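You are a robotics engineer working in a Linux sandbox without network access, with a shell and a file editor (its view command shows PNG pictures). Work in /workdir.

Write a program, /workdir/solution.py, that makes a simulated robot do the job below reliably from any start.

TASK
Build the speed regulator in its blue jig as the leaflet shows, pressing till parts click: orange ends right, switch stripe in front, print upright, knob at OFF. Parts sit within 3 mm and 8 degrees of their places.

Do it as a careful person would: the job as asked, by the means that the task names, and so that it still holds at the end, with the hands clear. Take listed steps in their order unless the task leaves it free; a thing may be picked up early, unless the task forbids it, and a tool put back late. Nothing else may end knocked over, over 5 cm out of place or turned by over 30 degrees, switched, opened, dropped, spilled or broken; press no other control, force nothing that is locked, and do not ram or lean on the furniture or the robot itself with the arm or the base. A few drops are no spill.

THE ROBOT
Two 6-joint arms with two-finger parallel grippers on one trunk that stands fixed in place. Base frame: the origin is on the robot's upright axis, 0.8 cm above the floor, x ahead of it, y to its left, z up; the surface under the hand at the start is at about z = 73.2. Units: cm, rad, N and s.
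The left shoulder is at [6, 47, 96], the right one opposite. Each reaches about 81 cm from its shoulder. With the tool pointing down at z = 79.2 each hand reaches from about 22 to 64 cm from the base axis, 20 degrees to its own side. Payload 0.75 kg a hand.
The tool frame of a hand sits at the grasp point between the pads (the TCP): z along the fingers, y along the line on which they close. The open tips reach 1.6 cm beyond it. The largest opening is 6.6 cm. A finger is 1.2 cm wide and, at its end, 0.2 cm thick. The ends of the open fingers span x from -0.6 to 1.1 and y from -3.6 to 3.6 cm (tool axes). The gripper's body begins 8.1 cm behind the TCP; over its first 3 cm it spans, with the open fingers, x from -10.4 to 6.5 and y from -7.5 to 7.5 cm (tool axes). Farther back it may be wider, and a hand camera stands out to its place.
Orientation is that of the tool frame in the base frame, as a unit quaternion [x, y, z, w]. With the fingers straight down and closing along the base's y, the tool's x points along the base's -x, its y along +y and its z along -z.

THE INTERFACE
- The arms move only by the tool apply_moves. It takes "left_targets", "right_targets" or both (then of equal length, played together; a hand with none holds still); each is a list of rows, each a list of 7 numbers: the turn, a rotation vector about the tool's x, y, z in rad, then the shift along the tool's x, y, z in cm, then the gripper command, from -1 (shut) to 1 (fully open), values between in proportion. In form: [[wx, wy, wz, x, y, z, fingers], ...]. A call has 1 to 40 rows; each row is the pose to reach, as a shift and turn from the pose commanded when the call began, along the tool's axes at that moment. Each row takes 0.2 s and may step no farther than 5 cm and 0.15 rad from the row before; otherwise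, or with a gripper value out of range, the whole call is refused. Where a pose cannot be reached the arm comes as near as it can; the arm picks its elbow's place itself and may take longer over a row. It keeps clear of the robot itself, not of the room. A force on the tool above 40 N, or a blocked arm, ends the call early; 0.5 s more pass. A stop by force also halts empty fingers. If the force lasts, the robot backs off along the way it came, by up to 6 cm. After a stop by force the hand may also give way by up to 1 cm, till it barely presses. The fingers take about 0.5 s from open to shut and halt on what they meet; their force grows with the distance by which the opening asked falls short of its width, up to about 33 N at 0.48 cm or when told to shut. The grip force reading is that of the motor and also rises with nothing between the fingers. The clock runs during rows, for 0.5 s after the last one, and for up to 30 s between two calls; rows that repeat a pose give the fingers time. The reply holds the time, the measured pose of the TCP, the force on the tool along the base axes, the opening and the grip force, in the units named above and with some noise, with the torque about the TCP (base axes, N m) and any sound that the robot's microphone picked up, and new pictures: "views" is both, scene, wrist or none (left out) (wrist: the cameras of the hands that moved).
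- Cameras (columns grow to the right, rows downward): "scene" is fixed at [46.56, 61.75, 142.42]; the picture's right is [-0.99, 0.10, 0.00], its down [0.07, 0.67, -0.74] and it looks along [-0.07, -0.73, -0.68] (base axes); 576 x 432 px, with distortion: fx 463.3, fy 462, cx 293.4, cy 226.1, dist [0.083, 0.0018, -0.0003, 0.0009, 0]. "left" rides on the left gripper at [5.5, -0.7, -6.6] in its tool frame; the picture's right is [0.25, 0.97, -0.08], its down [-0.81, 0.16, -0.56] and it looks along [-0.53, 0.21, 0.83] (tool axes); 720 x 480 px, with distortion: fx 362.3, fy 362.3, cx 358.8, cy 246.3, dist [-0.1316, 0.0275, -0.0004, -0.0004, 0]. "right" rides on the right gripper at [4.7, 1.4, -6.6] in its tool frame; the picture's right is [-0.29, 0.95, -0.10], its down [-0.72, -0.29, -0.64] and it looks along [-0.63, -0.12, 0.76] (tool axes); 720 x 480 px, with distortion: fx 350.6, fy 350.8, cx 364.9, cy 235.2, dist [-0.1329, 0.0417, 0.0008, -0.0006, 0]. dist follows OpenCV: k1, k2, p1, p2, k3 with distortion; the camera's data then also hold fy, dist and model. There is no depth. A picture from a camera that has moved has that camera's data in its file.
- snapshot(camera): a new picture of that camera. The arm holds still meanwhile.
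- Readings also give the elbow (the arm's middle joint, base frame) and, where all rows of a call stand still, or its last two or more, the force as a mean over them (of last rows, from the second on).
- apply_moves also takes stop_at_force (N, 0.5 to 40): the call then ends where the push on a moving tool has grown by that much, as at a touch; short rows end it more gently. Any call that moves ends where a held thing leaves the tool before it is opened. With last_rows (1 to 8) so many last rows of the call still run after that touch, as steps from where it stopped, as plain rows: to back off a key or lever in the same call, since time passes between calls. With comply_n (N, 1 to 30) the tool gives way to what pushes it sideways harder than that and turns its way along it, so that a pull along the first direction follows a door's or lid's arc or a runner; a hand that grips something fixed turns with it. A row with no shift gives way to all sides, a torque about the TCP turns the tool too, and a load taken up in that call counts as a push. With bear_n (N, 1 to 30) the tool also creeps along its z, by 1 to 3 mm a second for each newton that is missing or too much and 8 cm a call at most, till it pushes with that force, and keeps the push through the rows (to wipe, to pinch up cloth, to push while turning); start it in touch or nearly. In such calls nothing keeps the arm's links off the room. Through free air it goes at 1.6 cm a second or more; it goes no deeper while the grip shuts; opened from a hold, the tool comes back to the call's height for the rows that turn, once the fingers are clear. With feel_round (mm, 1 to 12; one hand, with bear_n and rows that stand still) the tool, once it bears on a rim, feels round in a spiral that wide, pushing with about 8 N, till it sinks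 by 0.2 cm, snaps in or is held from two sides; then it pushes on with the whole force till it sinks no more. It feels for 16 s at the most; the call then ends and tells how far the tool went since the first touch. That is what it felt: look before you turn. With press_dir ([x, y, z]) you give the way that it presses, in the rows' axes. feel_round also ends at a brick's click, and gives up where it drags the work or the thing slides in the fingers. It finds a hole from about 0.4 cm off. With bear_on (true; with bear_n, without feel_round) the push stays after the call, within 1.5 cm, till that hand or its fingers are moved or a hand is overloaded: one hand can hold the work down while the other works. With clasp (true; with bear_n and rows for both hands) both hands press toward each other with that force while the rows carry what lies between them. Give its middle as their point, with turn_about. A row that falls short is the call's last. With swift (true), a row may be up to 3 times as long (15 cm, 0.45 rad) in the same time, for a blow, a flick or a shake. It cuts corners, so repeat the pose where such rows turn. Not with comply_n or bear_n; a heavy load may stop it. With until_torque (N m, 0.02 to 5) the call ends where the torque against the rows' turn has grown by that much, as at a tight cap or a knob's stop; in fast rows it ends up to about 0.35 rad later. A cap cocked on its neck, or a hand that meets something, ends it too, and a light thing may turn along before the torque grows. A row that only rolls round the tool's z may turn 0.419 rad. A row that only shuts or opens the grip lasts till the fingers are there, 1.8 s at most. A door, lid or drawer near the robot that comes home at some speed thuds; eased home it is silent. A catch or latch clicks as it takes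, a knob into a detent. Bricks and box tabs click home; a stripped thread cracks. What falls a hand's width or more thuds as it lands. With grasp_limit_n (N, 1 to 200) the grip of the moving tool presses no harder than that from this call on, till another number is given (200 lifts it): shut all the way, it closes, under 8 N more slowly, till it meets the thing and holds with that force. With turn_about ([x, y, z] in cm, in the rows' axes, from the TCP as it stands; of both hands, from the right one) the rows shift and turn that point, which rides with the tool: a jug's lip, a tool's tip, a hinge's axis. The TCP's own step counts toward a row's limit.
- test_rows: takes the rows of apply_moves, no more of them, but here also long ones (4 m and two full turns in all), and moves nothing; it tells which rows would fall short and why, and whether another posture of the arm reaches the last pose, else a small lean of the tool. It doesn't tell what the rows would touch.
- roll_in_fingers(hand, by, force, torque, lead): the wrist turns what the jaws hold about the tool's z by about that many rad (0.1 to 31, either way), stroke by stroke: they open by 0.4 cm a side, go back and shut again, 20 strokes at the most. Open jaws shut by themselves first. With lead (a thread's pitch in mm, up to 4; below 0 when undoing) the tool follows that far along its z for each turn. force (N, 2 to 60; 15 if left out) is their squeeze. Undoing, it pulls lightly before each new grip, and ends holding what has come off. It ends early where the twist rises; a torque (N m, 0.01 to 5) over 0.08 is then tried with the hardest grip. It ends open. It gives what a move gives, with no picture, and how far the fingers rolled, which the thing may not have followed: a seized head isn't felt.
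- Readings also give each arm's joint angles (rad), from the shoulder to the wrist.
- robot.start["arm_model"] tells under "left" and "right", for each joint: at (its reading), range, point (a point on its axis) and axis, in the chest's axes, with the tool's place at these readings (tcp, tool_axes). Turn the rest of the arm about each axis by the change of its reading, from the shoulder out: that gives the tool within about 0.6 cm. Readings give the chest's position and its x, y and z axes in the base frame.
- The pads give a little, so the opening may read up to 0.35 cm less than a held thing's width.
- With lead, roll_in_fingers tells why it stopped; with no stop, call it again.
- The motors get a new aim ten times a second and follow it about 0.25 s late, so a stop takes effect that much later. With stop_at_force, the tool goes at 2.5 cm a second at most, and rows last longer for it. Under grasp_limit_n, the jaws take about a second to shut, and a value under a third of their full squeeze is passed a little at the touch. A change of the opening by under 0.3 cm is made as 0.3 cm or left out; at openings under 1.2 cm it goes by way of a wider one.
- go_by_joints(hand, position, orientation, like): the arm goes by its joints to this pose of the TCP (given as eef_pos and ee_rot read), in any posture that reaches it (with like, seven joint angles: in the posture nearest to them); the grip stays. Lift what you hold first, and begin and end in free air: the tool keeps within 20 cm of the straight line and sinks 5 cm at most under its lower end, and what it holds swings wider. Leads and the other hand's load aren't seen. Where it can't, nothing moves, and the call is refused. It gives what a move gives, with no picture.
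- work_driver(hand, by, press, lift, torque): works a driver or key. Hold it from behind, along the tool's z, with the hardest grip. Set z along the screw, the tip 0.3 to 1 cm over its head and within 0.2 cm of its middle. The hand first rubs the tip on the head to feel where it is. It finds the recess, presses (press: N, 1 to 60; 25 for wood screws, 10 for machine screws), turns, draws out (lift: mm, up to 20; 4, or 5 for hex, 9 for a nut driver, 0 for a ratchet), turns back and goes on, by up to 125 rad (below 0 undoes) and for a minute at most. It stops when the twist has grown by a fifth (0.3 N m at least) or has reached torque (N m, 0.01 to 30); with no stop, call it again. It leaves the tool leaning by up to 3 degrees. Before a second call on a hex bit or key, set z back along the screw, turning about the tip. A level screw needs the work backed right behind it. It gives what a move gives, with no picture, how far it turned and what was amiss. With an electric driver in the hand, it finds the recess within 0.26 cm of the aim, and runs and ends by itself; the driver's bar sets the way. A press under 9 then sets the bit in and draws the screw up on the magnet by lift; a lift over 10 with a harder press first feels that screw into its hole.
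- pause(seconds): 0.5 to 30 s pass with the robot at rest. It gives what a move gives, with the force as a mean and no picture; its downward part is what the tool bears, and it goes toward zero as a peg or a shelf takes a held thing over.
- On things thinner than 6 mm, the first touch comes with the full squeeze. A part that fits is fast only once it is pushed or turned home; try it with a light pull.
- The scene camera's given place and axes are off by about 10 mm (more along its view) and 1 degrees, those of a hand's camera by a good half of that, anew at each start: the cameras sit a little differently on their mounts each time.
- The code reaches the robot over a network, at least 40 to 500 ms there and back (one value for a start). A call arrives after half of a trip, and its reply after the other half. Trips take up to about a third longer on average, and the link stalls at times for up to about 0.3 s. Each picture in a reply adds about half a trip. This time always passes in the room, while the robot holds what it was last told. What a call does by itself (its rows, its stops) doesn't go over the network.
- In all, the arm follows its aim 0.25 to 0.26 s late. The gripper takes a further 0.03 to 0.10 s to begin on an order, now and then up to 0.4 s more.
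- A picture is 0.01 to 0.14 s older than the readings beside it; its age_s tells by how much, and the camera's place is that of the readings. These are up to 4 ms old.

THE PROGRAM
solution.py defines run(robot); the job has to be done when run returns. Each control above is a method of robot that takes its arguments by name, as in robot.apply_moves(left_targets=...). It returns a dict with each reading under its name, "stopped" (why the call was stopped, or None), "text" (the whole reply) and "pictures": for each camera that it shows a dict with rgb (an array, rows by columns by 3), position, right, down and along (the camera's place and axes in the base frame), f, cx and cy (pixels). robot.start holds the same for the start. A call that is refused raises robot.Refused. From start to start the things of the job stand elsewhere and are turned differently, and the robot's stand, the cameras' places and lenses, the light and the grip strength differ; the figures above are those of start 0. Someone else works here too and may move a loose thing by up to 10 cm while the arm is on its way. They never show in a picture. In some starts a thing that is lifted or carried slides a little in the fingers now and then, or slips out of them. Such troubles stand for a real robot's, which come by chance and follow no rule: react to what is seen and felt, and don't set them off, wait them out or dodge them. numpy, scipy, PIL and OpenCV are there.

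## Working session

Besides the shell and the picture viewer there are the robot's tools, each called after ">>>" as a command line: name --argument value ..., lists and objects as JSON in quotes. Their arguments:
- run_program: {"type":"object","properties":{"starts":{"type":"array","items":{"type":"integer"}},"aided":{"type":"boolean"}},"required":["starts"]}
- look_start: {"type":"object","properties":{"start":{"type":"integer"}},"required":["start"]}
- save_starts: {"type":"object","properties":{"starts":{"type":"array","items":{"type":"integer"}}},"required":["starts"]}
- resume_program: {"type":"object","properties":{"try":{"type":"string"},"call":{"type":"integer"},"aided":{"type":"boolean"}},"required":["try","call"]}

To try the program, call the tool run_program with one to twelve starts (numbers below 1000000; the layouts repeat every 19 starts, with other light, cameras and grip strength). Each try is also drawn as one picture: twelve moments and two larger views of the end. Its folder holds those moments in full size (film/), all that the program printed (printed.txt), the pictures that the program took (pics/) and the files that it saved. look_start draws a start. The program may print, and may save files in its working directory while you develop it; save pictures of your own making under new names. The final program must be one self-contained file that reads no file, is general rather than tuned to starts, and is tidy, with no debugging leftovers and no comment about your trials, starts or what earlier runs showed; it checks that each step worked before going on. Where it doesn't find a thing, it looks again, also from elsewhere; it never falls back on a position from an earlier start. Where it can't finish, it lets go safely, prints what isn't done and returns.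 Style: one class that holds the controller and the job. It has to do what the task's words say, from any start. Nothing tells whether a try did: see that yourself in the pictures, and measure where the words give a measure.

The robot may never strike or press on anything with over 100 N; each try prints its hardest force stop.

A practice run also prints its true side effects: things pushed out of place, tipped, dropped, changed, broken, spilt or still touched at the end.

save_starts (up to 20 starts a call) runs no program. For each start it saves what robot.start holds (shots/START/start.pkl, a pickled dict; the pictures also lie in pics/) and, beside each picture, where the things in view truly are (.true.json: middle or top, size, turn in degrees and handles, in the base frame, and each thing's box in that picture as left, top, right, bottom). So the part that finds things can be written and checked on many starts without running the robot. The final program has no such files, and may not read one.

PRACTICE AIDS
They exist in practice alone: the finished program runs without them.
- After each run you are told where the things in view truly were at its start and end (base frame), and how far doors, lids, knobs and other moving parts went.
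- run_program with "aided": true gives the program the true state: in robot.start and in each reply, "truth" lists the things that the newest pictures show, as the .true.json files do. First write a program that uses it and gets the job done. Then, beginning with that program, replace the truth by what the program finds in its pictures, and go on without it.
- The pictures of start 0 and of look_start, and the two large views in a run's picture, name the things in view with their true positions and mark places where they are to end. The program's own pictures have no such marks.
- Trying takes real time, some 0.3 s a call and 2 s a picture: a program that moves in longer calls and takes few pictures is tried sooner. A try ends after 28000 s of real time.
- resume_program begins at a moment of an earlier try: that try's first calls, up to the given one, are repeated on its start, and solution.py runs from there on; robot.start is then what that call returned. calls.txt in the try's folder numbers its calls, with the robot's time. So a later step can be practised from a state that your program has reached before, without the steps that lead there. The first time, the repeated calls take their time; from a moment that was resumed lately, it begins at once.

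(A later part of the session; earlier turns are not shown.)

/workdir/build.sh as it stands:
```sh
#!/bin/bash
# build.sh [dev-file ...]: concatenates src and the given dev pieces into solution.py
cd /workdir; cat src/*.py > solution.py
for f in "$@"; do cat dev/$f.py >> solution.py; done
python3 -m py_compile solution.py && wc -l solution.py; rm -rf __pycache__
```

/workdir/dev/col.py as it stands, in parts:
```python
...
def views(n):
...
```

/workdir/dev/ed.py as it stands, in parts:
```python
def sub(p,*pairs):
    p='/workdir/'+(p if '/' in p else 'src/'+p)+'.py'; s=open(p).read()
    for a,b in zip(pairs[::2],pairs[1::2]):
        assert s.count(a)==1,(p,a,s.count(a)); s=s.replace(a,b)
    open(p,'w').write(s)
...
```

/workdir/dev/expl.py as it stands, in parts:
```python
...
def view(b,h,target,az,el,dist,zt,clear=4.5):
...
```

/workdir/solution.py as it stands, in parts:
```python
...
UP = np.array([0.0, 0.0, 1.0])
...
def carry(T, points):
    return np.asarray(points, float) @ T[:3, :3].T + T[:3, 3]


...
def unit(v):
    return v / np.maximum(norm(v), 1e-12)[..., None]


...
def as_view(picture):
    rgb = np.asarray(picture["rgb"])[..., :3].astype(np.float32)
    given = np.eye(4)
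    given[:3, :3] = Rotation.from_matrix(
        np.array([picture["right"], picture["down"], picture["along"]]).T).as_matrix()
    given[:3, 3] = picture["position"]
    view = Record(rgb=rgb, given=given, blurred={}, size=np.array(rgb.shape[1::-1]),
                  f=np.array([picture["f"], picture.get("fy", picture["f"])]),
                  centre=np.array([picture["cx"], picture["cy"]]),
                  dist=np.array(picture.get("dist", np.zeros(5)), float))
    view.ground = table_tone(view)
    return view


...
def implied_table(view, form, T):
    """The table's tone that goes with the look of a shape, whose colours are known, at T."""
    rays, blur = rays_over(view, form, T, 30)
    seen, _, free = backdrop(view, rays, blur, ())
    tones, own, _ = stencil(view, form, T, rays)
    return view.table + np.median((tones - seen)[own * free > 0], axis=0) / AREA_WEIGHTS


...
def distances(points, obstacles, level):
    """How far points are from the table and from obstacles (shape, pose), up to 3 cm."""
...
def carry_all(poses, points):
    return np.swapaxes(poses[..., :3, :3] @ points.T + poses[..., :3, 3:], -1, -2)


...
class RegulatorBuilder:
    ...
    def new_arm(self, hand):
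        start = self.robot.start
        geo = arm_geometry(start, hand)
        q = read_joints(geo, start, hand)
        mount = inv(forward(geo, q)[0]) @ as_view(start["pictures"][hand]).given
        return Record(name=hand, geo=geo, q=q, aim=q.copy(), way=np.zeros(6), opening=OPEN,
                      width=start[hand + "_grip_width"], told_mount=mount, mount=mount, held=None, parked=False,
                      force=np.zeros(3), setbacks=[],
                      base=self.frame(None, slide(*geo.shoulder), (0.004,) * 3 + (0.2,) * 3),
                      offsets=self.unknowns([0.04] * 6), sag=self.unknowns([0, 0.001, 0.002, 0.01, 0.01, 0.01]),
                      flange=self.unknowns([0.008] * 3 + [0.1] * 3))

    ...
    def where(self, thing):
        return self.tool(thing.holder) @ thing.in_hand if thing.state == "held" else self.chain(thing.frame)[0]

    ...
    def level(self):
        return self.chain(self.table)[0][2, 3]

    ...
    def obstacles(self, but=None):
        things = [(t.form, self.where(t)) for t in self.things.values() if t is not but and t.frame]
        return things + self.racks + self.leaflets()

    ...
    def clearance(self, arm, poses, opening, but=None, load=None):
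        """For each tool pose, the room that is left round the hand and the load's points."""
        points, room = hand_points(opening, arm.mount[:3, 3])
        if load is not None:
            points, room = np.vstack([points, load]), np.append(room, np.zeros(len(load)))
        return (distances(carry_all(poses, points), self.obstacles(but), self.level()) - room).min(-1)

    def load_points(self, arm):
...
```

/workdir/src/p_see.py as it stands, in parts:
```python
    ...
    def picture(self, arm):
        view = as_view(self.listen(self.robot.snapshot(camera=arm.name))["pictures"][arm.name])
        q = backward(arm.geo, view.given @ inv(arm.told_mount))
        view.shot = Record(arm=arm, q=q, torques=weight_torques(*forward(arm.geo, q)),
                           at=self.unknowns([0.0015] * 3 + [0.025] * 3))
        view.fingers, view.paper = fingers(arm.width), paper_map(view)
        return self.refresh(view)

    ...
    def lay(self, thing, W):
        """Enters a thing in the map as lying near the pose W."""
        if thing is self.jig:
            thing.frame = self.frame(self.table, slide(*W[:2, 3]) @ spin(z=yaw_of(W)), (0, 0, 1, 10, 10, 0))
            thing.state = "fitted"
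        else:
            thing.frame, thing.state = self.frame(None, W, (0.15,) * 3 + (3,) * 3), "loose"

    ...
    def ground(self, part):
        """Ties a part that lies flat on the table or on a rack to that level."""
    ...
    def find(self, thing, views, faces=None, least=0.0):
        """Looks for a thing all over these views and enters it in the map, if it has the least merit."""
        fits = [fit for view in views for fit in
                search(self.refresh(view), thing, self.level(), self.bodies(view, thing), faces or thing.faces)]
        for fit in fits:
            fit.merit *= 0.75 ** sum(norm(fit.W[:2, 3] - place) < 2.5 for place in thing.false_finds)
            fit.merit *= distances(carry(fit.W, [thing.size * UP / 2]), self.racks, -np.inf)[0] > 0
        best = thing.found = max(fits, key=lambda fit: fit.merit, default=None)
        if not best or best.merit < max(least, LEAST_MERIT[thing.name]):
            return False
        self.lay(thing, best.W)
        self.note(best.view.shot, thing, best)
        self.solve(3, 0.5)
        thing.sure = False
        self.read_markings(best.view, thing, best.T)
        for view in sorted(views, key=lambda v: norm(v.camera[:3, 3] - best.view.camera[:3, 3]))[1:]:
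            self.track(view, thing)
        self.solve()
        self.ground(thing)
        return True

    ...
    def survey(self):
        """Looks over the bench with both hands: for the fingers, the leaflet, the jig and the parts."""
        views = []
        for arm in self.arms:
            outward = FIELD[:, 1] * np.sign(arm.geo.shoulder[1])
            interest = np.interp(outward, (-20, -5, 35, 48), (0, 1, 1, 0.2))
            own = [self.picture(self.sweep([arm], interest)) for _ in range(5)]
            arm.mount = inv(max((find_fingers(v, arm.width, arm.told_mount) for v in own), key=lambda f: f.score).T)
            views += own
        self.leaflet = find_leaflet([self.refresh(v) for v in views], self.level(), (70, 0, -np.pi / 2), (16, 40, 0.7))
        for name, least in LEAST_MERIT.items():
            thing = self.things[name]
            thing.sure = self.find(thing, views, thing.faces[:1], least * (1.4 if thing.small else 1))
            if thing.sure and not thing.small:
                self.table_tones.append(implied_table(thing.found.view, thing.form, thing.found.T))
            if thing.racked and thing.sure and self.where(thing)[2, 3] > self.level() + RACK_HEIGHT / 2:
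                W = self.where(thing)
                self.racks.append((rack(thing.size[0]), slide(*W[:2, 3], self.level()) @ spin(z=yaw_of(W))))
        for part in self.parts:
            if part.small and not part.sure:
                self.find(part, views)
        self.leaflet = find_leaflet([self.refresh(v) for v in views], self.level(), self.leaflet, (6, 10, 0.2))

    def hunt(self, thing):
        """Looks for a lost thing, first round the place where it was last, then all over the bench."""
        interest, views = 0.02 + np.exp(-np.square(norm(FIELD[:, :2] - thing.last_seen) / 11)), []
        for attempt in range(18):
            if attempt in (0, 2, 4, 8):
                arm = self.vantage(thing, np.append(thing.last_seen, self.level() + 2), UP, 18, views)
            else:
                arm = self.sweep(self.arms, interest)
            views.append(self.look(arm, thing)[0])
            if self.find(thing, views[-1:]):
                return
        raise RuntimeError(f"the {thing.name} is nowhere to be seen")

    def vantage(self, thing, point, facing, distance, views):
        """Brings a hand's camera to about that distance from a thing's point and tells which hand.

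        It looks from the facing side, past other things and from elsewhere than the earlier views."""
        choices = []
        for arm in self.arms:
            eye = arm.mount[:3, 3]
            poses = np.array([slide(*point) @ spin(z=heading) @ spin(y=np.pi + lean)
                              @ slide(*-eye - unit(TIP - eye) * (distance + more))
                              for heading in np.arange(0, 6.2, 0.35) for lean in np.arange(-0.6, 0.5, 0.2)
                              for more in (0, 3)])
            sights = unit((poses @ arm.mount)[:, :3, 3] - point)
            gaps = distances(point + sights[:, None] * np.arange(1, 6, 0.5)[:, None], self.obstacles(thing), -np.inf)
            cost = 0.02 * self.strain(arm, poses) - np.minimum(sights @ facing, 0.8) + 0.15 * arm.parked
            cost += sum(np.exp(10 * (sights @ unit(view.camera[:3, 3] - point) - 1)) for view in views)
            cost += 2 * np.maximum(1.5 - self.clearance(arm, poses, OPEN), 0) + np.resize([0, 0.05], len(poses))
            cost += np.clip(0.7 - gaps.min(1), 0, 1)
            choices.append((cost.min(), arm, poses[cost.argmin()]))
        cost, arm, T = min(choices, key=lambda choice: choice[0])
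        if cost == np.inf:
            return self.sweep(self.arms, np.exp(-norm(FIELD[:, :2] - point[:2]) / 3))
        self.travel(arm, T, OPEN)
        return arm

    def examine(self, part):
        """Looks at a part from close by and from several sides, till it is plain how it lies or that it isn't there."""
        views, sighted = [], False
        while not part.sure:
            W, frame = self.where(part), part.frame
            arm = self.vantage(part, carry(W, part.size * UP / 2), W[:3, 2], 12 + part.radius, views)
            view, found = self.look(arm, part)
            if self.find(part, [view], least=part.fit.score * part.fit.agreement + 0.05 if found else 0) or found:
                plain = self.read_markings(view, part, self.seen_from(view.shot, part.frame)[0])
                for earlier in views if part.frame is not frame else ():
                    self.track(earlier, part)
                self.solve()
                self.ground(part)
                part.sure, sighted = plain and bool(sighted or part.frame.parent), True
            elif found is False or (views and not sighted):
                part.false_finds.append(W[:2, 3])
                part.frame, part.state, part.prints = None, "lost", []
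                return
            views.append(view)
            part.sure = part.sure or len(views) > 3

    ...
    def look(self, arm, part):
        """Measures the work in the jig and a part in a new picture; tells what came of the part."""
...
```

View /workdir/runs/034_start354/film.png

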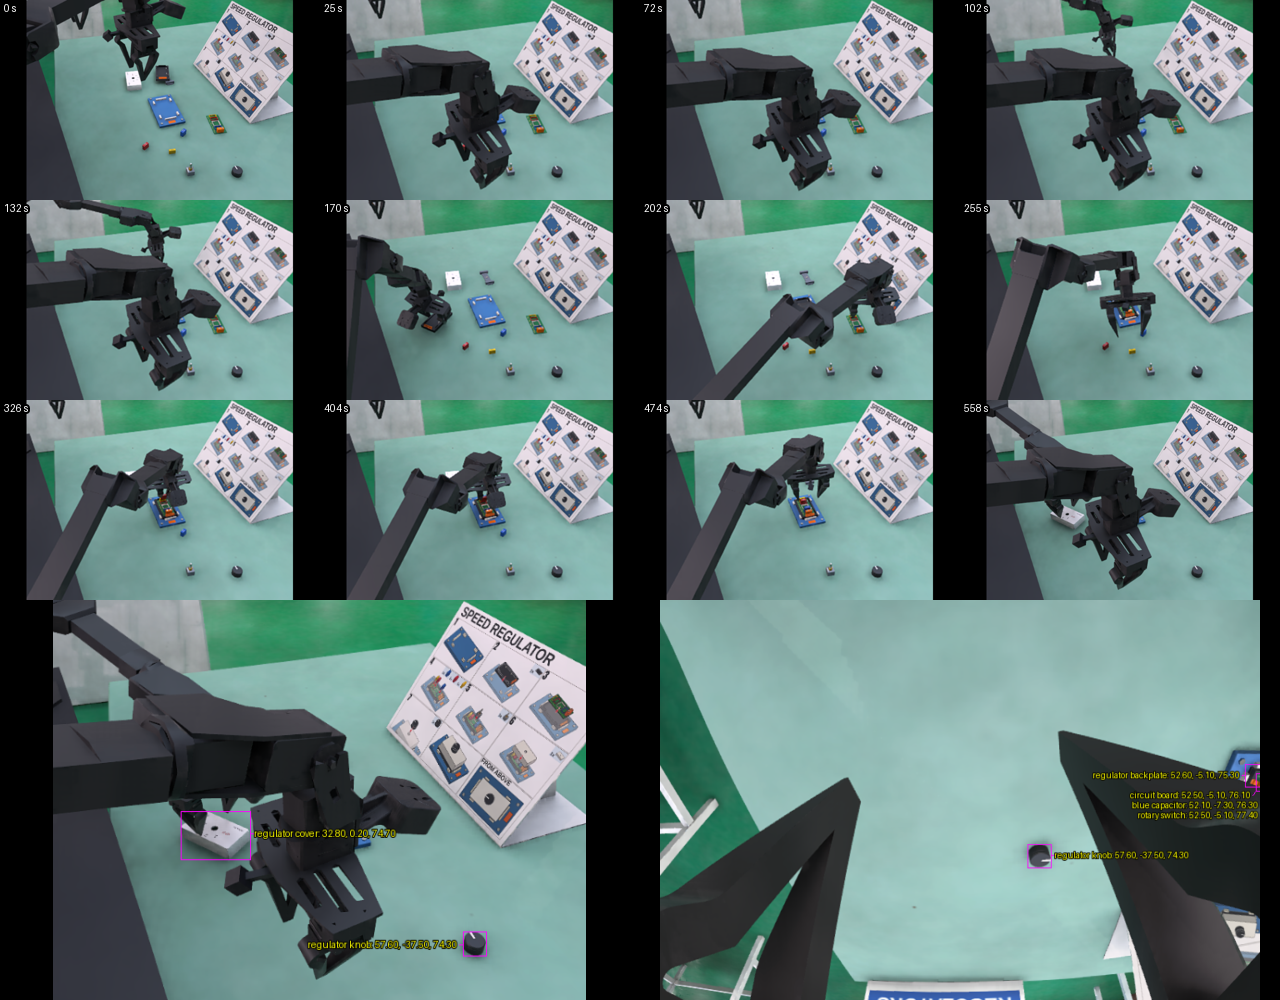

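```bash
cd /workdir; cat dev/rep.py; echo ------; cat dev/dbg.py; echo -----; cat dev/st.py; echo ----; cat dev/pt5.py
```

```text
"""Replays a run with the code that made it; keeps every track call in /tmp/tr_RUN.pkl"""
import sys,os,pickle
from eng2 import Replay,End,rundir
r=sys.argv[1]; ns={}
os.chdir('/tmp')
src=open(rundir(r)+'/solution.py').read()
exec(compile(src,rundir(r)+'/solution.py','exec'),ns)
R=Replay(r); b=ns['Traced'](R); out=[]; b.keeping=False
pic=b.picture
def picture(arm):
    v=pic(arm); v.n=R.n; return v
b.picture=picture
def hook(view,thing,T0,res):
    f=getattr(thing,'fit',None)
    if f: out.append(dict(n=view.n,hand=view.shot.arm.name,name=thing.name,state=thing.state,T0=T0,T=f.T,res=res,score=f.score,mount=view.shot.arm.mount,width=view.shot.arm.width,camera=view.camera,level=b.level(),
        others={t.name:ns['inv'](view.camera)@b.where(t) for t in b.things.values() if t.state!='lost' and t is not thing}))
b.hook=hook
try: b.build()
except (End,Exception) as e: print(repr(e))
pickle.dump(out,open('/tmp/tr_%s.pkl'%r,'wb')); print(len(out))
------
# ---- dev: tracing
import sys as _sys
def _f(v,n=2): return '['+' '.join(('%.*f'%(n,x)).replace('0.','.') if abs(x)<1 and n else '%.*f'%(n,x) for x in np.ravel(v))+']'
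def _six(T): s=to_six(T) if np.ndim(T)==2 else T; return _f(np.degrees(s[:3]),1)+_f(s[3:])
MERITS=[]; _search=search
def search(*a):
    r=_search(*a); MERITS.extend(f.merit for f in r); return r
class Traced(RegulatorBuilder):
    out=None; cur=None; rng=None; dropped=(); hook=None; keeping=True; ramp=None; ended=False
    def say(s,*a):
        if s.out is None: s.out=open('trace.txt','w')
        print(s.robot.n,*a,file=s.out,flush=True)
    def rel(s,arm):
        p=arm.held or s.cur
        if p and s.things[p.base].frame:
            if arm.held: o=s.off_seat(p); return _six(o) if norm(o[3:5])<3 else 'z %.2f'%(s.where(p)[2,3]-s.level())
            t=carry(inv(s.where(s.things[p.base])@p.seat)@s.tool(arm),TIP)
            if norm(t[:2])<6: return 'tip'+_f(t)
        return 'tipz %.2f'%(carry(s.tool(arm),TIP)[2]-s.level())
    def send(s,arm,aims,opening=None):
        p=arm.held; who=_sys._getframe(1).f_code.co_name
        if DROPS and p and who=='follow' and p.name not in s.dropped and len(s.dropped)<DROPS[1]:
            if s.rng is None: s.rng=np.random.default_rng(int(1e4*abs(np.sum(s.robot.start['pictures']['left']['position']))))
            hit=np.flatnonzero(s.rng.random(len(aims))<DROPS[0].get(p.name[:2],0))
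            if len(hit):
                s.dropped=s.dropped+(p.name,); r=min(hit[0],32); aims=list(aims[:r+3]); aims+=aims[-1:]*(r+8-len(aims))
                R=s.robot; call=R.__getattr__('apply_moves')
                def loose(**kw):
                    for row in list(kw.values())[0][r:r+5]: row[6]=min(2*(p.width+.8)/OPEN-1,1)
                    return call(**kw)
                R.apply_moves=loose; super().send(arm,aims,opening); del R.apply_moves
                s.say('   !! TESTDROP row',r,s.rel(arm),'w',arm.width); return False
        if s.robot.n>1100 and not s.ended: s.ended=True; raise RuntimeError('dev limit')
        t0=carry(s.tool(arm),TIP); ok=super().send(arm,aims,opening); rep=s.robot.last
        extra={k:v for k,v in rep.items() if not k.startswith(('left','right','chest','time_s','stopped','text','truth','pictures','stops so far'))}
        if extra or rep['stopped']: s.say('   !!',rep['stopped'],extra,'w',arm.width)
        who=_sys._getframe(1).f_code.co_name
        if who=='press': s.ramp.append('%.0f/%.2f'%(norm(arm.force),carry(s.tool(arm),TIP)[2]-s.z0))
        elif who not in('follow','relax'): s.say('   ',who,s.rel(arm),_f(carry(s.tool(arm),TIP)-t0) if who=='nudge' else '','F',_f(arm.force,0),'w',arm.width)
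        return ok
    def press(s,arm,*a):
        s.ramp=[]; s.z0=carry(s.tool(arm),TIP)[2]; r=super().press(arm,*a); s.say('  press',s.work.clicked,' '.join(s.ramp).replace('0.','.'),s.rel(arm),_f(arm.force,0)); return r
    def track(s,view,thing):
        thing.fit=None; T0=s.seen_from(view.shot,thing.frame)[0]; r=super().track(view,thing); f=thing.fit
        if f and s.cur: s.say('  track' if thing is s.cur or not r or norm(to_six(inv(T0)@f.T)[3:5])>.12 else '  .track',thing.name[:6],r,'%.2f %.2f %.2f'%(f.score,f.agreement,f.shown),_six(inv(T0)@f.T))
        if s.hook: s.hook(view,thing,T0,r)
        return r
    def track_load(s,view):
        arm=view.shot.arm; p=arm.held; H=p.in_hand; p.fit=None; r=super().track_load(view); T0=inv(arm.mount)@H
        s.say('  load' if r else '  SLID',*(('%.2f'%p.fit.score,_six(inv(T0)@p.fit.T),'->',_six(inv(H)@p.in_hand)) if p.fit else ()))
        if not p.fit: p.fit=Record(T=T0,score=1)
        if s.hook: s.hook(view,p,T0,r)
        return r
    def read_markings(s,view,thing,T):
        fr=thing.frame; r=super().read_markings(view,thing,T)
        if s.cur and (not r or fr is not thing.frame): s.say('  marks',r,_f([x[1] for x in thing.prints[-len(thing.rolls):]],1),'turned' if fr is not thing.frame else '')
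        return r
    def find(s,thing,views,*a,**k):
        del MERITS[:]; r=super().find(thing,views,*a,**k); s.merit=max(MERITS,default=0); s.say(' find' if s.cur or not r else ' .find',thing.name[:6],r,'%.2f'%s.merit,s.lies(thing) if r else ''); return r
    def lies(s,t):
        W=s.where(t); return 'at'+_f(carry(W,(0,0,t.height/2))-s.level()*UP)+' up'+_f(W[2,:3])+' z'+_f(W[:2,2])+' yaw %.0f'%np.degrees(yaw_of(W))
    def examine(s,part):
        s.keep(); s.cur=part; super().examine(part); s.say(' EXAMINED',s.lies(part) if part.frame else 'lost',s.true(part))
    def hunt(s,part):
        s.keep(); s.cur=part; super().hunt(part)
    def true(s,t):
        for n,v in s.robot.truth.items():
            if t.name in n: return 'TRUE'+_f(np.array(v['centre'])-(0,0,s.level()),1)+' yaw %s tilt %s'%(v.get('yaw'),v.get('tilt'))
        return ''
    def assemble(s,part):
        if part.state=='fitted': return
        try: super().assemble(part)
        except Exception: _tb.print_exc(file=_sys.stdout); s.say('GIVEUP'); raise
    def survey(s):
        if s.jig.frame: return
        super().survey(); s.say('survey level %.2f'%s.level(),'jig',_six(s.where(s.jig)),'leaflet',_f(s.leaflet))
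    def keep(s):
        for t in s.things.values(): t.gripped=None
        if s.keeping: _pk.dump({k:v for k,v in vars(s).items() if k not in('robot','out')},open('state_%d.pkl'%s.robot.n,'wb'))
    def plan(s,part,*a):
        s.keep(); s.cur=part; p=super().plan(part,*a)
        if not p: return s.say('NO PLAN',part.name,s.lies(part))
        W=s.where(part); a=p.hold.T
        s.say('PLAN',part.name,s.lies(part),p.arm.name,'cost %.1f w %.1f lean %.0f'%(p.cost,p.hold.width,np.degrees(np.arcsin((W@a)[2,0]))),'seat' if p.stop is None else 'stop '+_f(p.stop[:2,3],0)+' up'+_f(p.stop[2,:3])); return p
    def press_home(s,part):
        s.keep(); s.cur=part; p=s.push_for(part,s.where(s.things[part.base])@part.seat,1.8*PRESS_REACH); s.say('PUSH',part.name,p and p.arm.name,p and 'lean %.0f'%np.degrees(np.arcsin(p.hold.T[2,0]))); return super().press_home(part)
    def draw_in(s,part):
        s.keep(); s.cur=part; s.say('DRAW',part.name,s.lies(part)); return super().draw_in(part)
    def holding(s,arm):
        p=arm.held; r=super().holding(arm)
        if p and not r: s.say('  DROPPED',p.name)
        return r
    def check(s,arm,part):
        r=super().check(arm,part); s.say(' CHECK',part.name,r,part.clicked,_six(s.off_seat(part)) if part.state!='lost' else 'lost'); return r
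    def descend(s,arm,goal,point,*a,**k):
        n=s.robot.n; r=super().descend(arm,goal,point,*a,**k); s.say('  descend x%d'%(s.robot.n-n),'' if r else 'BLOCKED',_f(carry(s.tool(arm),point)-carry(goal,point))); return r
RESUME=None
DROPS=None
def run(robot):
    t=_tm.time(); R=Recorder(robot)
    if RESUME:
        b=Traced.__new__(Traced); vars(b).update(_pk.load(open(RESUME[0]+'/state_%d.pkl'%RESUME[1],'rb'))); b.robot=R; R.n=RESUME[1]; R.start=_pk.load(open(RESUME[0]+'/log.pkl','rb'))[2]
        R.start['pictures']={h:dict(c,rgb=cv2.imdecode(c['rgb'],1)) for h,c in R.start['pictures'].items()}
        for k in PARTS: vars(b.things[k.name]).update(vars(k))
        vars(b).setdefault("table_tones",[tone(TABLE)])
    else: b=Traced(R)
    try: b.build()
    finally: print('real %.0f cpu %.0f clicks %d'%(_tm.time()-t,_tm.process_time(),sum(t.clicked for t in b.things.values())))
-----
"""helper: a builder (current source) at a saved state of a run, replaying from there"""
from eng2 import *
def at_state(r,n):
    R=Replay(r); b=RegulatorBuilder.__new__(RegulatorBuilder)
    vars(b).update(pickle.load(open(rundir(r)+'/state_%d.pkl'%n,'rb'))); b.robot=R; R.n=n
    for k in (JIG,*PARTS): vars(b.things[k.name]).update(vars(k)); vars(b.things[k.name]).setdefault("false_finds",[])
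    b.jig,*b.parts=b.things.values(); vars(b).setdefault("work",None); vars(b).setdefault("table_tones",[tone(TABLE)])
    return b
def pic_at(b,n):
    R=b.robot
    for k in range(1,n):
        if R.L[k][0]=='apply_moves':
            for a in b.arms:
                if a.name+'_targets' in R.L[k][1]: a.last=k
    for a in b.arms:
        if hasattr(a,'last'): rep=R.L[a.last][2]; a.q=read_joints(a.geo,rep,a.name); a.width=rep[a.name+'_grip_width']
    R.n=n-1; hand=R.L[n][1]['camera']
    return b.picture(b.arms[hand=='right'])
----
"""planner chains on mixed layouts"""
from pt import *
import pt
rng=np.random.default_rng(int(sys.argv[1])); ORIG=dict(enumerate(LAY)) if isinstance(LAY,list) else dict(LAY); done=0; t0=time.time()
J=lambda L:slide(*L['jig'][:3])@spin(z=np.radians(L['jig'][3]))
while time.time()-t0<float(sys.argv[2]):
    i,j=rng.integers(19,size=2); M=slide(*rng.normal(size=2)*.7)@J(ORIG[i])@inv(J(ORIG[j])); L={}
    for n,v in ORIG[j].items():
        loose=n!='jig' and 'leaf' not in n
        L[n]=[*(carry(M,v[:3])+loose*rng.uniform(-1,1,3)*(1,1,0)),v[3]+np.degrees(yaw_of(M))+loose*rng.uniform(-25,25)+180*(loose and rng.random()<.3)]
    R={NAMES.get(n,n):np.hypot(v[0]-6,47-abs(v[1])) for n,v in L.items() if 'leaf' not in n}
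    if max(R.values())>73: continue
    LAY[0]=L; b=world(0); done+=1
    for a in b.arms: b.x[a.offsets]=rng.normal(size=6)*(.015,.015,.015,.04,.04,.04)
    for kd in PARTS:
        part=b.things[kd.name]; W=b.where(part); s=''
        for a in b.arms: a.setbacks=[]
        for _ in range(6):
            p=b.plan(part,TAKING_GAP,EASINGS[:5 if part.name=="cover" else 1]) or b.plan(part,TIGHT_GAP,EASINGS)
            if not p: s+='FAIL'; break
            s+='%s%d '%(p.arm.name[0].upper(),round(np.degrees(np.arcsin(p.hold.T[2,0]))))
            if p.stop is None:
                r=joint_room(p.arm.geo,b.joints_for(p.arm,b.where(b.things[part.base])@p.seat@p.hold.T)+PRESS_REACH)
                s+='!%.3f'%r if r<-.01 else ''; break
            b.lay(part,p.stop); p.arm.setbacks.append(p.stop@p.hold.T)
        else: s+='LOOP'
        if 'FAIL' in s or 'LOOP' in s or '!' in s or s.count(' ')>2: print(i,j,'jig(%.1f,%.1f,%.0f)'%(*L['jig'][:2],L['jig'][3]),kd.name,'(%.0f,%.0f,%.0f) R%.0f'%(*W[:2,3],np.degrees(yaw_of(W)),R[kd.name]),s,flush=True)
        b.lay(part,b.where(b.things[part.base])@part.seat)
print('layouts',done)
```

```bash
cd /workdir; cp -r src /tmp/src_034; cat dev/ed.py; grep -n "\.found\|gripped\|\.rgb" src/*.py dev/dbg.py
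```

```text
def sub(p,*pairs):
    p='/workdir/'+(p if '/' in p else 'src/'+p)+'.py'; s=open(p).read()
    for a,b in zip(pairs[::2],pairs[1::2]):
        assert s.count(a)==1,(p,a,s.count(a)); s=s.replace(a,b)
    open(p,'w').write(s)
def redef(p,name,new):
    """replaces the function or method of that name"""
    import re
    p='/workdir/'+(p if '/' in p else 'src/'+p)+'.py'; s=open(p).read()
    m=re.search(r'^( *)def %s\(.*\n(?:\n*\1 .*\n)*'%name,s,re.M); assert m,name
    end=m.end()
    if not new: end+=len(re.match(r'\n*',s[end:]).group())
    open(p,'w').write(s[:m.start()]+new.lstrip('\n')+s[end:])
src/d_vision.py:30:        view.blurred[sigma] = cv2.GaussianBlur(view.rgb, (0, 0), sigma)
src/p_see.py:59:        The picture tells little about a small part, so it is taken to sit as it was gripped till it moves."""
src/p_see.py:61:        if part.small and part.gripped:
src/p_see.py:62:            part.in_hand = part.gripped.in_hand
src/p_see.py:64:        if part.small and part.gripped and unmoved(view, part.gripped.view, part.form, T):
src/p_see.py:70:        if part.small and not part.gripped:
src/p_see.py:87:        return not (part.small and part.gripped)
src/p_see.py:125:        best = thing.found = max(fits, key=lambda fit: fit.merit, default=None)
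src/p_see.py:195:                self.table_tones.append(implied_table(thing.found.view, thing.form, thing.found.T))
src/r_job.py:44:        part.in_hand, part.width, part.gripped = PAD @ inv(hold.T @ PAD @ to_pose(miss)), hold.width, None
src/r_job.py:49:        part.gripped = Record(view=view, in_hand=part.in_hand)
dev/dbg.py:78:        for t in s.things.values(): t.gripped=None
```

```bash
cd /workdir/dev; python3 - <<'E'
from ed import *
s=open('/workdir/src/p_see.py').read().replace('part.gripped','arm.gripped'); open('/workdir/src/p_see.py','w').write(s)
s=open('/workdir/src/r_job.py').read().replace('part.gripped','arm.gripped'); open('/workdir/src/r_job.py','w').write(s)
sub('dev/dbg','for t in s.things.values(): t.gripped=None','for t in s.arms: t.gripped=None',"thing.name[:6],r,'%.2f'%s.merit","thing.name[:6],bool(r),'%.2f'%s.merit")
sub('m_class','force=np.zeros(3), setbacks=[],','force=np.zeros(3), gripped=None, setbacks=[],')
sub('d_vision','cv2.GaussianBlur(view.rgb, (0, 0), sigma)','cv2.GaussianBlur(view.rgb.astype(np.float32), (0, 0), sigma)','rgb = np.asarray(picture["rgb"])[..., :3].astype(np.float32)','rgb = np.asarray(picture["rgb"])[..., :3]')
sub('p_see','''"""Looks for a thing all over these views and enters it in the map, if it has the least merit."""''',
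 '''"""Looks for a thing all over these views; its best fit, if that has the least merit, enters the map."""''',
 'best = thing.found = max(','best = max(',
 '''LEAST_MERIT[thing.name]):
            return False
        self.lay(thing, best.W)''','''LEAST_MERIT[thing.name]):
            return None
        self.lay(thing, best.W)''',
 '''        self.ground(thing)
        return True''','''        self.ground(thing)
        return best''',
 '''            thing.sure = self.find(thing, views, thing.faces[:1], least * (1.4 if thing.small else 1))
            if thing.sure and not thing.small:
                self.table_tones.append(implied_table(thing.found.view, thing.form, thing.found.T))
            if thing.racked and thing.sure and''','''            found = self.find(thing, views, thing.faces[:1], least * (1.4 if thing.small else 1))
            thing.sure = bool(found)
            if found and not thing.small:
                self.table_tones.append(implied_table(found.view, thing.form, found.T))
            if found and thing.racked and''',
 '''        interest, views = 0.02 + np.exp''','''        interest, cameras = 0.02 + np.exp''',
 'UP, 18, views)','UP, 18, cameras)',
 '''            views.append(self.look(arm, thing)[0])
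            if self.find(thing, views[-1:]):
                return
''','''            view = self.look(arm, thing)[0]
            if self.find(thing, [view]):
                return
            cameras.append(view.camera)
''',
 'def vantage(self, thing, point, facing, distance, views):','def vantage(self, thing, point, facing, distance, cameras):',
 'from elsewhere than the earlier views."""','from elsewhere than the cameras of earlier views."""',
 'unit(view.camera[:3, 3] - point) - 1)) for view in views)','unit(camera[:3, 3] - point) - 1)) for camera in cameras)',
 '''            W, frame = self.where(part), part.frame
            arm = self.vantage(part, carry(W, part.size * UP / 2), W[:3, 2], 12 + part.radius, views)''',
 '''            W, frame, cameras = self.where(part), part.frame, [view.camera for view in views]
            arm = self.vantage(part, carry(W, part.size * UP / 2), W[:3, 2], 12 + part.radius, cameras)''')
sub('o_move','''        return (distances(carry_all(poses, points), self.obstacles(but), self.level()) - room).min(-1)
''','''        obstacles, level = self.obstacles(but), self.level()
        return np.concatenate([(distances(carry_all(some, points), obstacles, level) - room).min(-1)
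                               for some in np.array_split(poses, len(poses) // 150 + 1)])
''')
E
cd ..; ./build.sh; awk 'length>120' solution.py; export OMP_NUM_THREADS=1 OPENBLAS_NUM_THREADS=1; cd dev; time python3 mem.py 033_start347
```

```text
1954 solution.py
base 118
The speed regulator is built.
311
cross peak 90 cur 89 rss 120 cpu 5 n 42
sweep peak 90 cur 85 rss 102 cpu 2 n 10
find peak 144 cur 130 rss 157 cpu 27 n 9
plan peak 73 cur 32 rss 119 cpu 13 n 11
look peak 67 cur 48 rss 120 cpu 33 n 55
maxrss 190
real	1m29.868s
user	1m28.394s
sys	0m0.575s
```

```bash
cd /workdir; python3 - <<'E'
import cv2,glob,numpy as np
ims=[]
for r in ('349','351'):
    p=sorted(glob.glob(f'runs/034_start{r}/pics/*.png'))[-1]; print(p); ims.append(cv2.imread(p))
cv2.imwrite('/tmp/ends_034.png',np.hstack(ims))
E
```

```text
runs/034_start349/pics/347_right.png
runs/034_start351/pics/420_right.png
```

View /tmp/ends_034.png

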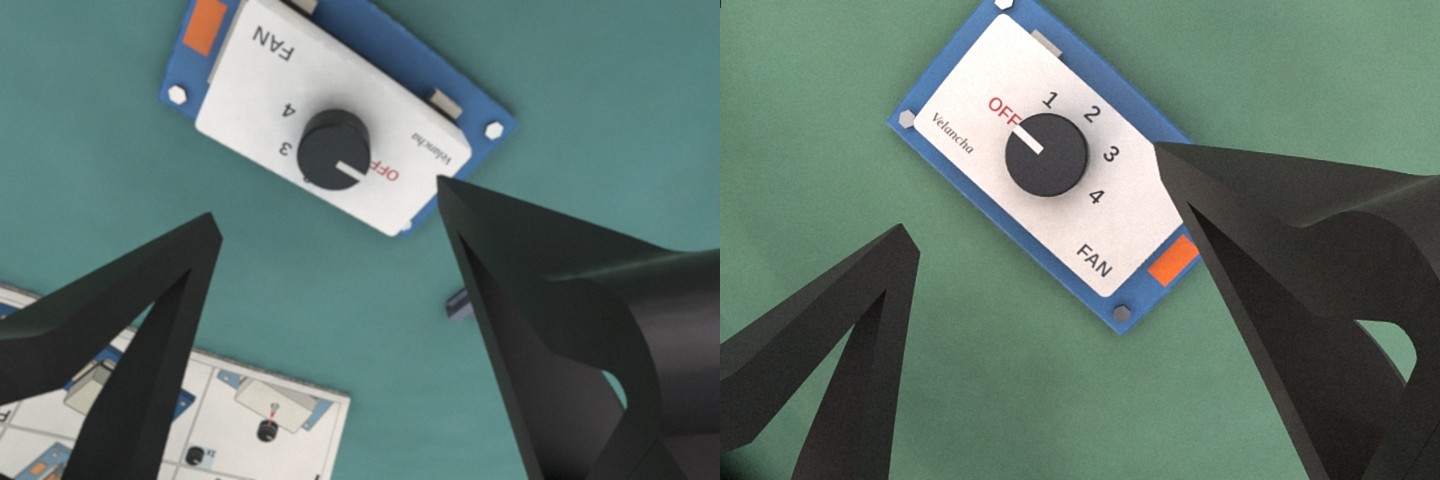

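```bash
cd /workdir; grep -c "EXAMINED\|DROPPED" runs/033*/trace.txt; cat dev/sm.sh; export OMP_NUM_THREADS=1 OPENBLAS_NUM_THREADS=1; R=$(grep -l "DROPPED" runs/033*/trace.txt | cut -d/ -f2 | head -2); [ -z "$R" ] && R=$(grep -l "EXAMINED" runs/033*/trace.txt | cut -d/ -f2 | head -2); cd dev; for r in $R; do (python3 mem.py $r > /tmp/mem_$r.txt 2>&1 &) ; done; sleep 200; tail -n 14 /tmp/mem_033*.txt
```

```text
runs/033_start336/trace.txt:0
runs/033_start337/trace.txt:0
runs/033_start338/trace.txt:1
runs/033_start339/trace.txt:1
runs/033_start340/trace.txt:2
runs/033_start341/trace.txt:0
runs/033_start342/trace.txt:1
runs/033_start343/trace.txt:0
runs/033_start344/trace.txt:0
runs/033_start345/trace.txt:2
runs/033_start346/trace.txt:0
runs/033_start347/trace.txt:0
#!/bin/bash
# sm.sh RUNPREFIX: one-line-per-event summary of troubles
for d in /workdir/runs/$1_*; do echo "== $(basename $d) $(tail -1 $d/printed.txt | cut -c1-90)"; awk '/PLAN/{p=$3} /SLID|DROP|BLOCK|PUSH| find|stopped|pop|thud|lost/{ if($2=="SLID"&&last==p"SLID") next; last=p $2; print p": "substr($0,1,125)} /PLAN/{last=""}' $d/trace.txt | head -${2:-12}; done
base 128
The speed regulator is built.
337
cross peak 90 cur 89 rss 102 cpu 6 n 50
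sweep peak 90 cur 85 rss 102 cpu 2 n 10
find peak 163 cur 130 rss 157 cpu 34 n 11
plan peak 74 cur 32 rss 102 cpu 14 n 13
look peak 72 cur 49 rss 114 cpu 40 n 63
spare_place peak 32 cur 30 rss 82 cpu 0 n 2
vantage peak 29 cur 28 rss 75 cpu 0 n 2
maxrss 191
```

```bash
cd /workdir; ./build.sh rec dbg; df -h /workdir | tail -1
```

```text
2077 solution.py
/dev/vda        252G   56G   27G  68% /
```

>>> run_program --starts '[354,360,361,362,363,364,365,366,367,368,369,370]'

```text
start 354: the program ran to its end; ended at 594 s after 315 calls; force stops 0; side effects: none; picture: runs/035_start354/film.png
truly, at the start (base frame, cm): regulator backplate middle [62.0, 15.5, 75.5], turned -116.0 degrees; circuit board middle [64.6, -18.9, 74.4], turned -108.0 degrees; yellow capacitor middle [45.2, -23.1, 74.2], turned -107.0 degrees; red capacitor middle [38.9, -17.6, 74.3], turned 111.0 degrees; blue capacitor middle [52.1, -18.0, 74.4], turned 115.0 degrees; rotary switch middle [46.2, -31.5, 75.5], turned -105.0 degrees; regulator cover middle [49.2, 16.7, 74.7], turned -107.0 degrees; regulator knob middle [57.6, -37.5, 74.3], turned -99.0 degrees
truly, at the end (base frame, cm): regulator backplate middle [52.6, -5.0, 75.3], turned -100.0 degrees; circuit board middle [52.6, -5.0, 76.1], turned -100.0 degrees; yellow capacitor middle [53.2, -1.3, 76.1], turned 80.0 degrees; blue capacitor middle [52.2, -7.1, 76.3], turned 81.0 degrees; regulator cover middle [52.6, -5.0, 76.8], turned -100.0 degrees
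The speed regulator is built.
real 563 cpu 50 clicks 6

start 360: the program ran to its end; ended at 799 s after 335 calls; force stops 0; side effects: none; picture: runs/035_start360/film.png
truly, at the start (base frame, cm): regulator backplate middle [58.3, 27.1, 75.4], turned 102.0 degrees; circuit board middle [63.2, -13.9, 74.3], turned -104.0 degrees; yellow capacitor middle [36.4, -1.1, 74.2], turned 116.0 degrees; red capacitor middle [44.9, -9.1, 74.3], turned 94.0 degrees; blue capacitor middle [51.5, -22.6, 74.4], turned -80.0 degrees; rotary switch middle [45.5, -25.1, 75.4], turned -102.0 degrees; regulator cover middle [41.1, 15.2, 74.6], turned 72.0 degrees; regulator knob middle [59.1, -25.0, 74.3], turned -113.0 degrees
truly, at the end (base frame, cm): regulator backplate middle [52.6, 6.5, 75.2], turned -90.0 degrees; regulator cover middle [52.6, 6.5, 76.7], turned -90.0 degrees; regulator knob middle [52.6, 6.5, 79.0], turned -92.0 degrees
The speed regulator is built.
real 702 cpu 53 clicks 6

start 361: the program ran to its end; ended at 1075 s after 515 calls; force stops 0; side effects: none; picture: runs/035_start361/film.png
truly, at the start (base frame, cm): regulator backplate middle [60.2, 21.3, 75.2], turned 80.0 degrees; circuit board middle [56.5, -15.7, 74.1], turned -116.0 degrees; yellow capacitor middle [34.0, -6.1, 74.0], turned -88.0 degrees; red capacitor middle [38.5, -13.0, 74.1], turned 60.0 degrees; blue capacitor middle [46.4, -32.3, 74.2], turned -65.0 degrees; rotary switch middle [37.7, -20.7, 75.2], turned -95.0 degrees; regulator cover middle [40.8, 21.1, 74.4], turned 73.0 degrees; regulator knob middle [48.1, -10.0, 74.1], turned -79.0 degrees
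truly, at the end (base frame, cm): regulator backplate middle [51.9, 3.1, 75.0], turned -94.0 degrees; regulator cover middle [51.9, 3.1, 76.5], turned -94.0 degrees; regulator knob middle [51.9, 3.1, 78.8], turned -97.0 degrees
The speed regulator is built.
real 989 cpu 90 clicks 6

start 362: the program ran to its end; ended at 645 s after 335 calls; force stops 0; side effects: none; picture: runs/035_start362/film.png
truly, at the start (base frame, cm): regulator backplate middle [41.4, 36.6, 75.4], turned -94.0 degrees; circuit board middle [53.1, 34.5, 76.7], turned -86.0 degrees; yellow capacitor middle [46.0, -1.6, 75.3], turned -95.0 degrees; red capacitor middle [60.1, -13.2, 75.4], turned 111.0 degrees; blue capacitor middle [44.4, -7.1, 75.5], turned 98.0 degrees; rotary switch middle [56.4, -16.6, 76.6], turned -32.0 degrees; regulator cover middle [55.2, -4.0, 75.8], turned -92.0 degrees; regulator knob middle [37.7, -4.3, 75.4], turned -75.0 degrees
truly, at the end (base frame, cm): regulator backplate middle [51.3, 13.0, 76.4], turned -80.0 degrees; regulator cover middle [51.3, 13.0, 77.9], turned -80.0 degrees; regulator knob middle [51.3, 13.0, 80.1], turned -79.0 degrees
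The speed regulator is built.
real 640 cpu 62 clicks 6

start 363: the program ran to its end; ended at 839 s after 384 calls; force stops 0; side effects: none; picture: runs/035_start363/film.png
truly, at the start (base frame, cm): regulator backplate middle [52.5, 37.7, 75.0], turned 93.0 degrees; circuit board middle [58.8, -1.3, 73.9], turned -72.0 degrees; yellow capacitor middle [37.2, 3.6, 73.8], turned 73.0 degrees; red capacitor middle [42.5, 10.0, 73.9], turned 119.0 degrees; blue capacitor middle [57.4, -11.1, 74.0], turned -65.0 degrees; rotary switch middle [52.9, -15.5, 75.0], turned -104.0 degrees; regulator cover middle [36.4, 28.6, 74.2], turned 60.0 degrees; regulator knob middle [65.0, -18.2, 73.9], turned -88.0 degrees; regulator leaflet middle [76.6, 28.2, 86.3], turned -79.0 degrees
truly, at the end (base frame, cm): regulator backplate middle [51.8, 16.4, 74.8], turned -76.0 degrees; regulator cover middle [51.8, 16.4, 76.3], turned -76.0 degrees; regulator knob middle [51.7, 16.5, 78.6], turned -75.0 degrees
The speed regulator is built.
real 743 cpu 61 clicks 6

start 364: the program ran to its end; ended at 645 s after 292 calls; force stops 0; side effects: none; picture: runs/035_start364/film.png
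truly, at the start (base frame, cm): regulator backplate middle [33.9, 15.1, 74.8], turned -67.0 degrees; circuit board middle [58.1, 29.3, 75.9], turned -99.0 degrees; yellow capacitor middle [36.9, -9.1, 74.8], turned 116.0 degrees; red capacitor middle [42.6, -10.1, 74.9], turned 90.0 degrees; blue capacitor middle [43.5, 0.4, 75.0], turned -61.0 degrees; rotary switch middle [37.9, -14.0, 76.0], turned -57.0 degrees; regulator cover middle [57.5, -10.5, 75.2], turned -87.0 degrees; regulator knob middle [67.9, -18.8, 74.9], turned -72.0 degrees
truly, at the end (base frame, cm): regulator backplate middle [52.0, 10.5, 75.8], turned -85.0 degrees; regulator cover middle [52.0, 10.5, 77.3], turned -85.0 degrees; regulator knob middle [52.1, 10.5, 79.6], turned -84.0 degrees
The speed regulator is built.
real 600 cpu 53 clicks 6

start 365: the program ran to its end; ended at 821 s after 426 calls; force stops 0; side effects: none; picture: runs/035_start365/film.png
truly, at the start (base frame, cm): regulator backplate middle [39.7, 19.0, 74.0], turned -60.0 degrees; circuit board middle [60.2, 22.8, 75.3], turned -91.0 degrees; yellow capacitor middle [48.3, -8.5, 73.9], turned -125.0 degrees; red capacitor middle [65.8, -16.6, 74.0], turned 84.0 degrees; blue capacitor middle [32.6, -11.8, 74.1], turned -120.0 degrees; rotary switch middle [51.6, -26.7, 75.2], turned -100.0 degrees; regulator cover middle [55.4, -12.5, 74.4], turned -96.0 degrees; regulator knob middle [40.6, -11.4, 74.0], turned -65.0 degrees
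truly, at the end (base frame, cm): regulator cover middle [52.7, 3.0, 76.5], turned -91.0 degrees; regulator knob middle [52.8, 3.0, 78.7], turned -93.0 degrees
The speed regulator is built.
real 777 cpu 68 clicks 6

start 366: the program ran to its end; ended at 539 s after 269 calls; force stops 0; side effects: none; picture: runs/035_start366/film.png
truly, at the start (base frame, cm): regulator backplate middle [53.4, 35.2, 75.5], turned 108.0 degrees; circuit board middle [44.7, 37.7, 74.4], turned 102.0 degrees; yellow capacitor middle [37.7, 7.0, 74.3], turned -100.0 degrees; red capacitor middle [57.3, -12.2, 74.4], turned 102.0 degrees; blue capacitor middle [35.1, -4.4, 74.5], turned -83.0 degrees; rotary switch middle [47.8, -18.0, 75.5], turned -70.0 degrees; regulator cover middle [53.5, -2.4, 74.7], turned -76.0 degrees; regulator knob middle [43.7, 6.2, 74.4], turned -87.0 degrees; regulator leaflet middle [74.8, 20.8, 86.8], turned -92.0 degrees
truly, at the end (base frame, cm): regulator backplate middle [49.5, 13.4, 75.3], turned -79.0 degrees; regulator cover middle [49.5, 13.4, 76.8], turned -79.0 degrees; regulator knob middle [49.5, 13.4, 79.1], turned -78.0 degrees
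The speed regulator is built.
real 543 cpu 48 clicks 6

start 367: the program ran to its end; ended at 627 s after 349 calls; force stops 0; side effects: none; picture: runs/035_start367/film.png
truly, at the start (base frame, cm): regulator backplate middle [41.3, 25.7, 75.2], turned -63.0 degrees; circuit board middle [60.7, 21.1, 76.5], turned -100.0 degrees; yellow capacitor middle [40.0, -10.9, 75.1], turned 58.0 degrees; red capacitor middle [43.1, -15.9, 75.2], turned 122.0 degrees; blue capacitor middle [35.9, -9.5, 75.3], turned -119.0 degrees; rotary switch middle [43.2, -28.0, 76.4], turned -69.0 degrees; regulator cover middle [54.0, -15.3, 75.6], turned -74.0 degrees; regulator knob middle [66.8, -30.7, 75.2], turned -97.0 degrees
truly, at the end (base frame, cm): regulator backplate middle [52.4, 2.6, 76.2], turned -93.0 degrees; circuit board middle [52.5, 2.6, 77.0], turned -93.0 degrees; yellow capacitor middle [52.7, 6.3, 77.0], turned -93.0 degrees; red capacitor middle [52.6, 4.9, 77.1], turned -93.0 degrees; regulator cover middle [52.4, 2.6, 77.7], turned -93.0 degrees; regulator knob middle [52.5, 2.6, 79.9], turned -94.0 degrees
The speed regulator is built.
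real 612 cpu 52 clicks 6

start 368: the program ran to its end; ended at 734 s after 391 calls; force stops 0; side effects: none; picture: runs/035_start368/film.png
truly, at the start (base frame, cm): regulator backplate middle [64.0, 11.6, 76.8], turned -90.0 degrees; circuit board middle [47.9, 10.5, 75.8], turned -74.0 degrees; yellow capacitor middle [37.9, -22.9, 75.7], turned 60.0 degrees; red capacitor middle [48.8, -36.6, 75.8], turned -136.0 degrees; blue capacitor middle [51.9, -18.0, 75.9], turned -68.0 degrees; rotary switch middle [34.8, -34.9, 76.9], turned -83.0 degrees; regulator cover middle [62.4, -25.5, 76.1], turned -113.0 degrees; regulator knob middle [42.9, -22.4, 75.8], turned -111.0 degrees
truly, at the end (base frame, cm): regulator backplate middle [51.6, -8.6, 76.7], turned -104.0 degrees; circuit board middle [51.6, -8.5, 77.5], turned -103.0 degrees; yellow capacitor middle [52.5, -4.9, 77.6], turned 77.0 degrees; regulator cover middle [51.6, -8.6, 78.3], turned -104.0 degrees; regulator knob middle [51.6, -8.5, 80.5], turned -101.0 degrees
The speed regulator is built.
real 719 cpu 67 clicks 6

start 369: the program ran to its end; ended at 593 s after 275 calls; force stops 0; side effects: none; picture: runs/035_start369/film.png
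truly, at the start (base frame, cm): regulator backplate middle [65.4, 14.5, 76.6], turned -105.0 degrees; circuit board middle [47.7, 19.3, 75.4], turned -121.0 degrees; yellow capacitor middle [37.4, -3.9, 75.3], turned -141.0 degrees; red capacitor middle [52.9, -31.2, 75.4], turned -96.0 degrees; blue capacitor middle [51.2, -38.1, 75.5], turned 96.0 degrees; rotary switch middle [38.1, -21.7, 76.5], turned -86.0 degrees; regulator cover middle [54.7, -23.6, 75.7], turned -105.0 degrees; regulator knob middle [41.9, -12.5, 75.4], turned -92.0 degrees
truly, at the end (base frame, cm): regulator backplate middle [54.3, -4.9, 76.3], turned -99.0 degrees; circuit board middle [54.3, -4.9, 77.1], turned -98.0 degrees; yellow capacitor middle [54.8, -1.2, 77.2], turned -98.0 degrees; regulator cover middle [54.3, -4.9, 77.9], turned -99.0 degrees; regulator knob middle [54.3, -4.9, 80.1], turned -99.0 degrees
The speed regulator is built.
real 594 cpu 52 clicks 6

start 370: the program ran to its end; ended at 851 s after 447 calls; force stops 0; side effects: none; picture: runs/035_start370/film.png
truly, at the start (base frame, cm): regulator backplate middle [36.7, 12.0, 74.6], turned -83.0 degrees; circuit board middle [53.3, 25.4, 75.9], turned -82.0 degrees; yellow capacitor middle [39.2, 4.7, 74.5], turned -80.0 degrees; red capacitor middle [34.7, -12.6, 74.6], turned -65.0 degrees; blue capacitor middle [36.2, -16.9, 74.7], turned -102.0 degrees; rotary switch middle [41.2, -16.4, 75.8], turned -96.0 degrees; regulator cover middle [60.7, -12.2, 75.0], turned -78.0 degrees; regulator knob middle [50.1, -19.7, 74.6], turned -74.0 degrees
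truly, at the end (base frame, cm): regulator backplate middle [49.0, 4.6, 75.6], turned -82.0 degrees; regulator cover middle [49.0, 4.6, 77.1], turned -82.0 degrees; regulator knob middle [49.1, 4.6, 79.4], turned -81.0 degrees
The speed regulator is built.
real 799 cpu 74 clicks 6
```

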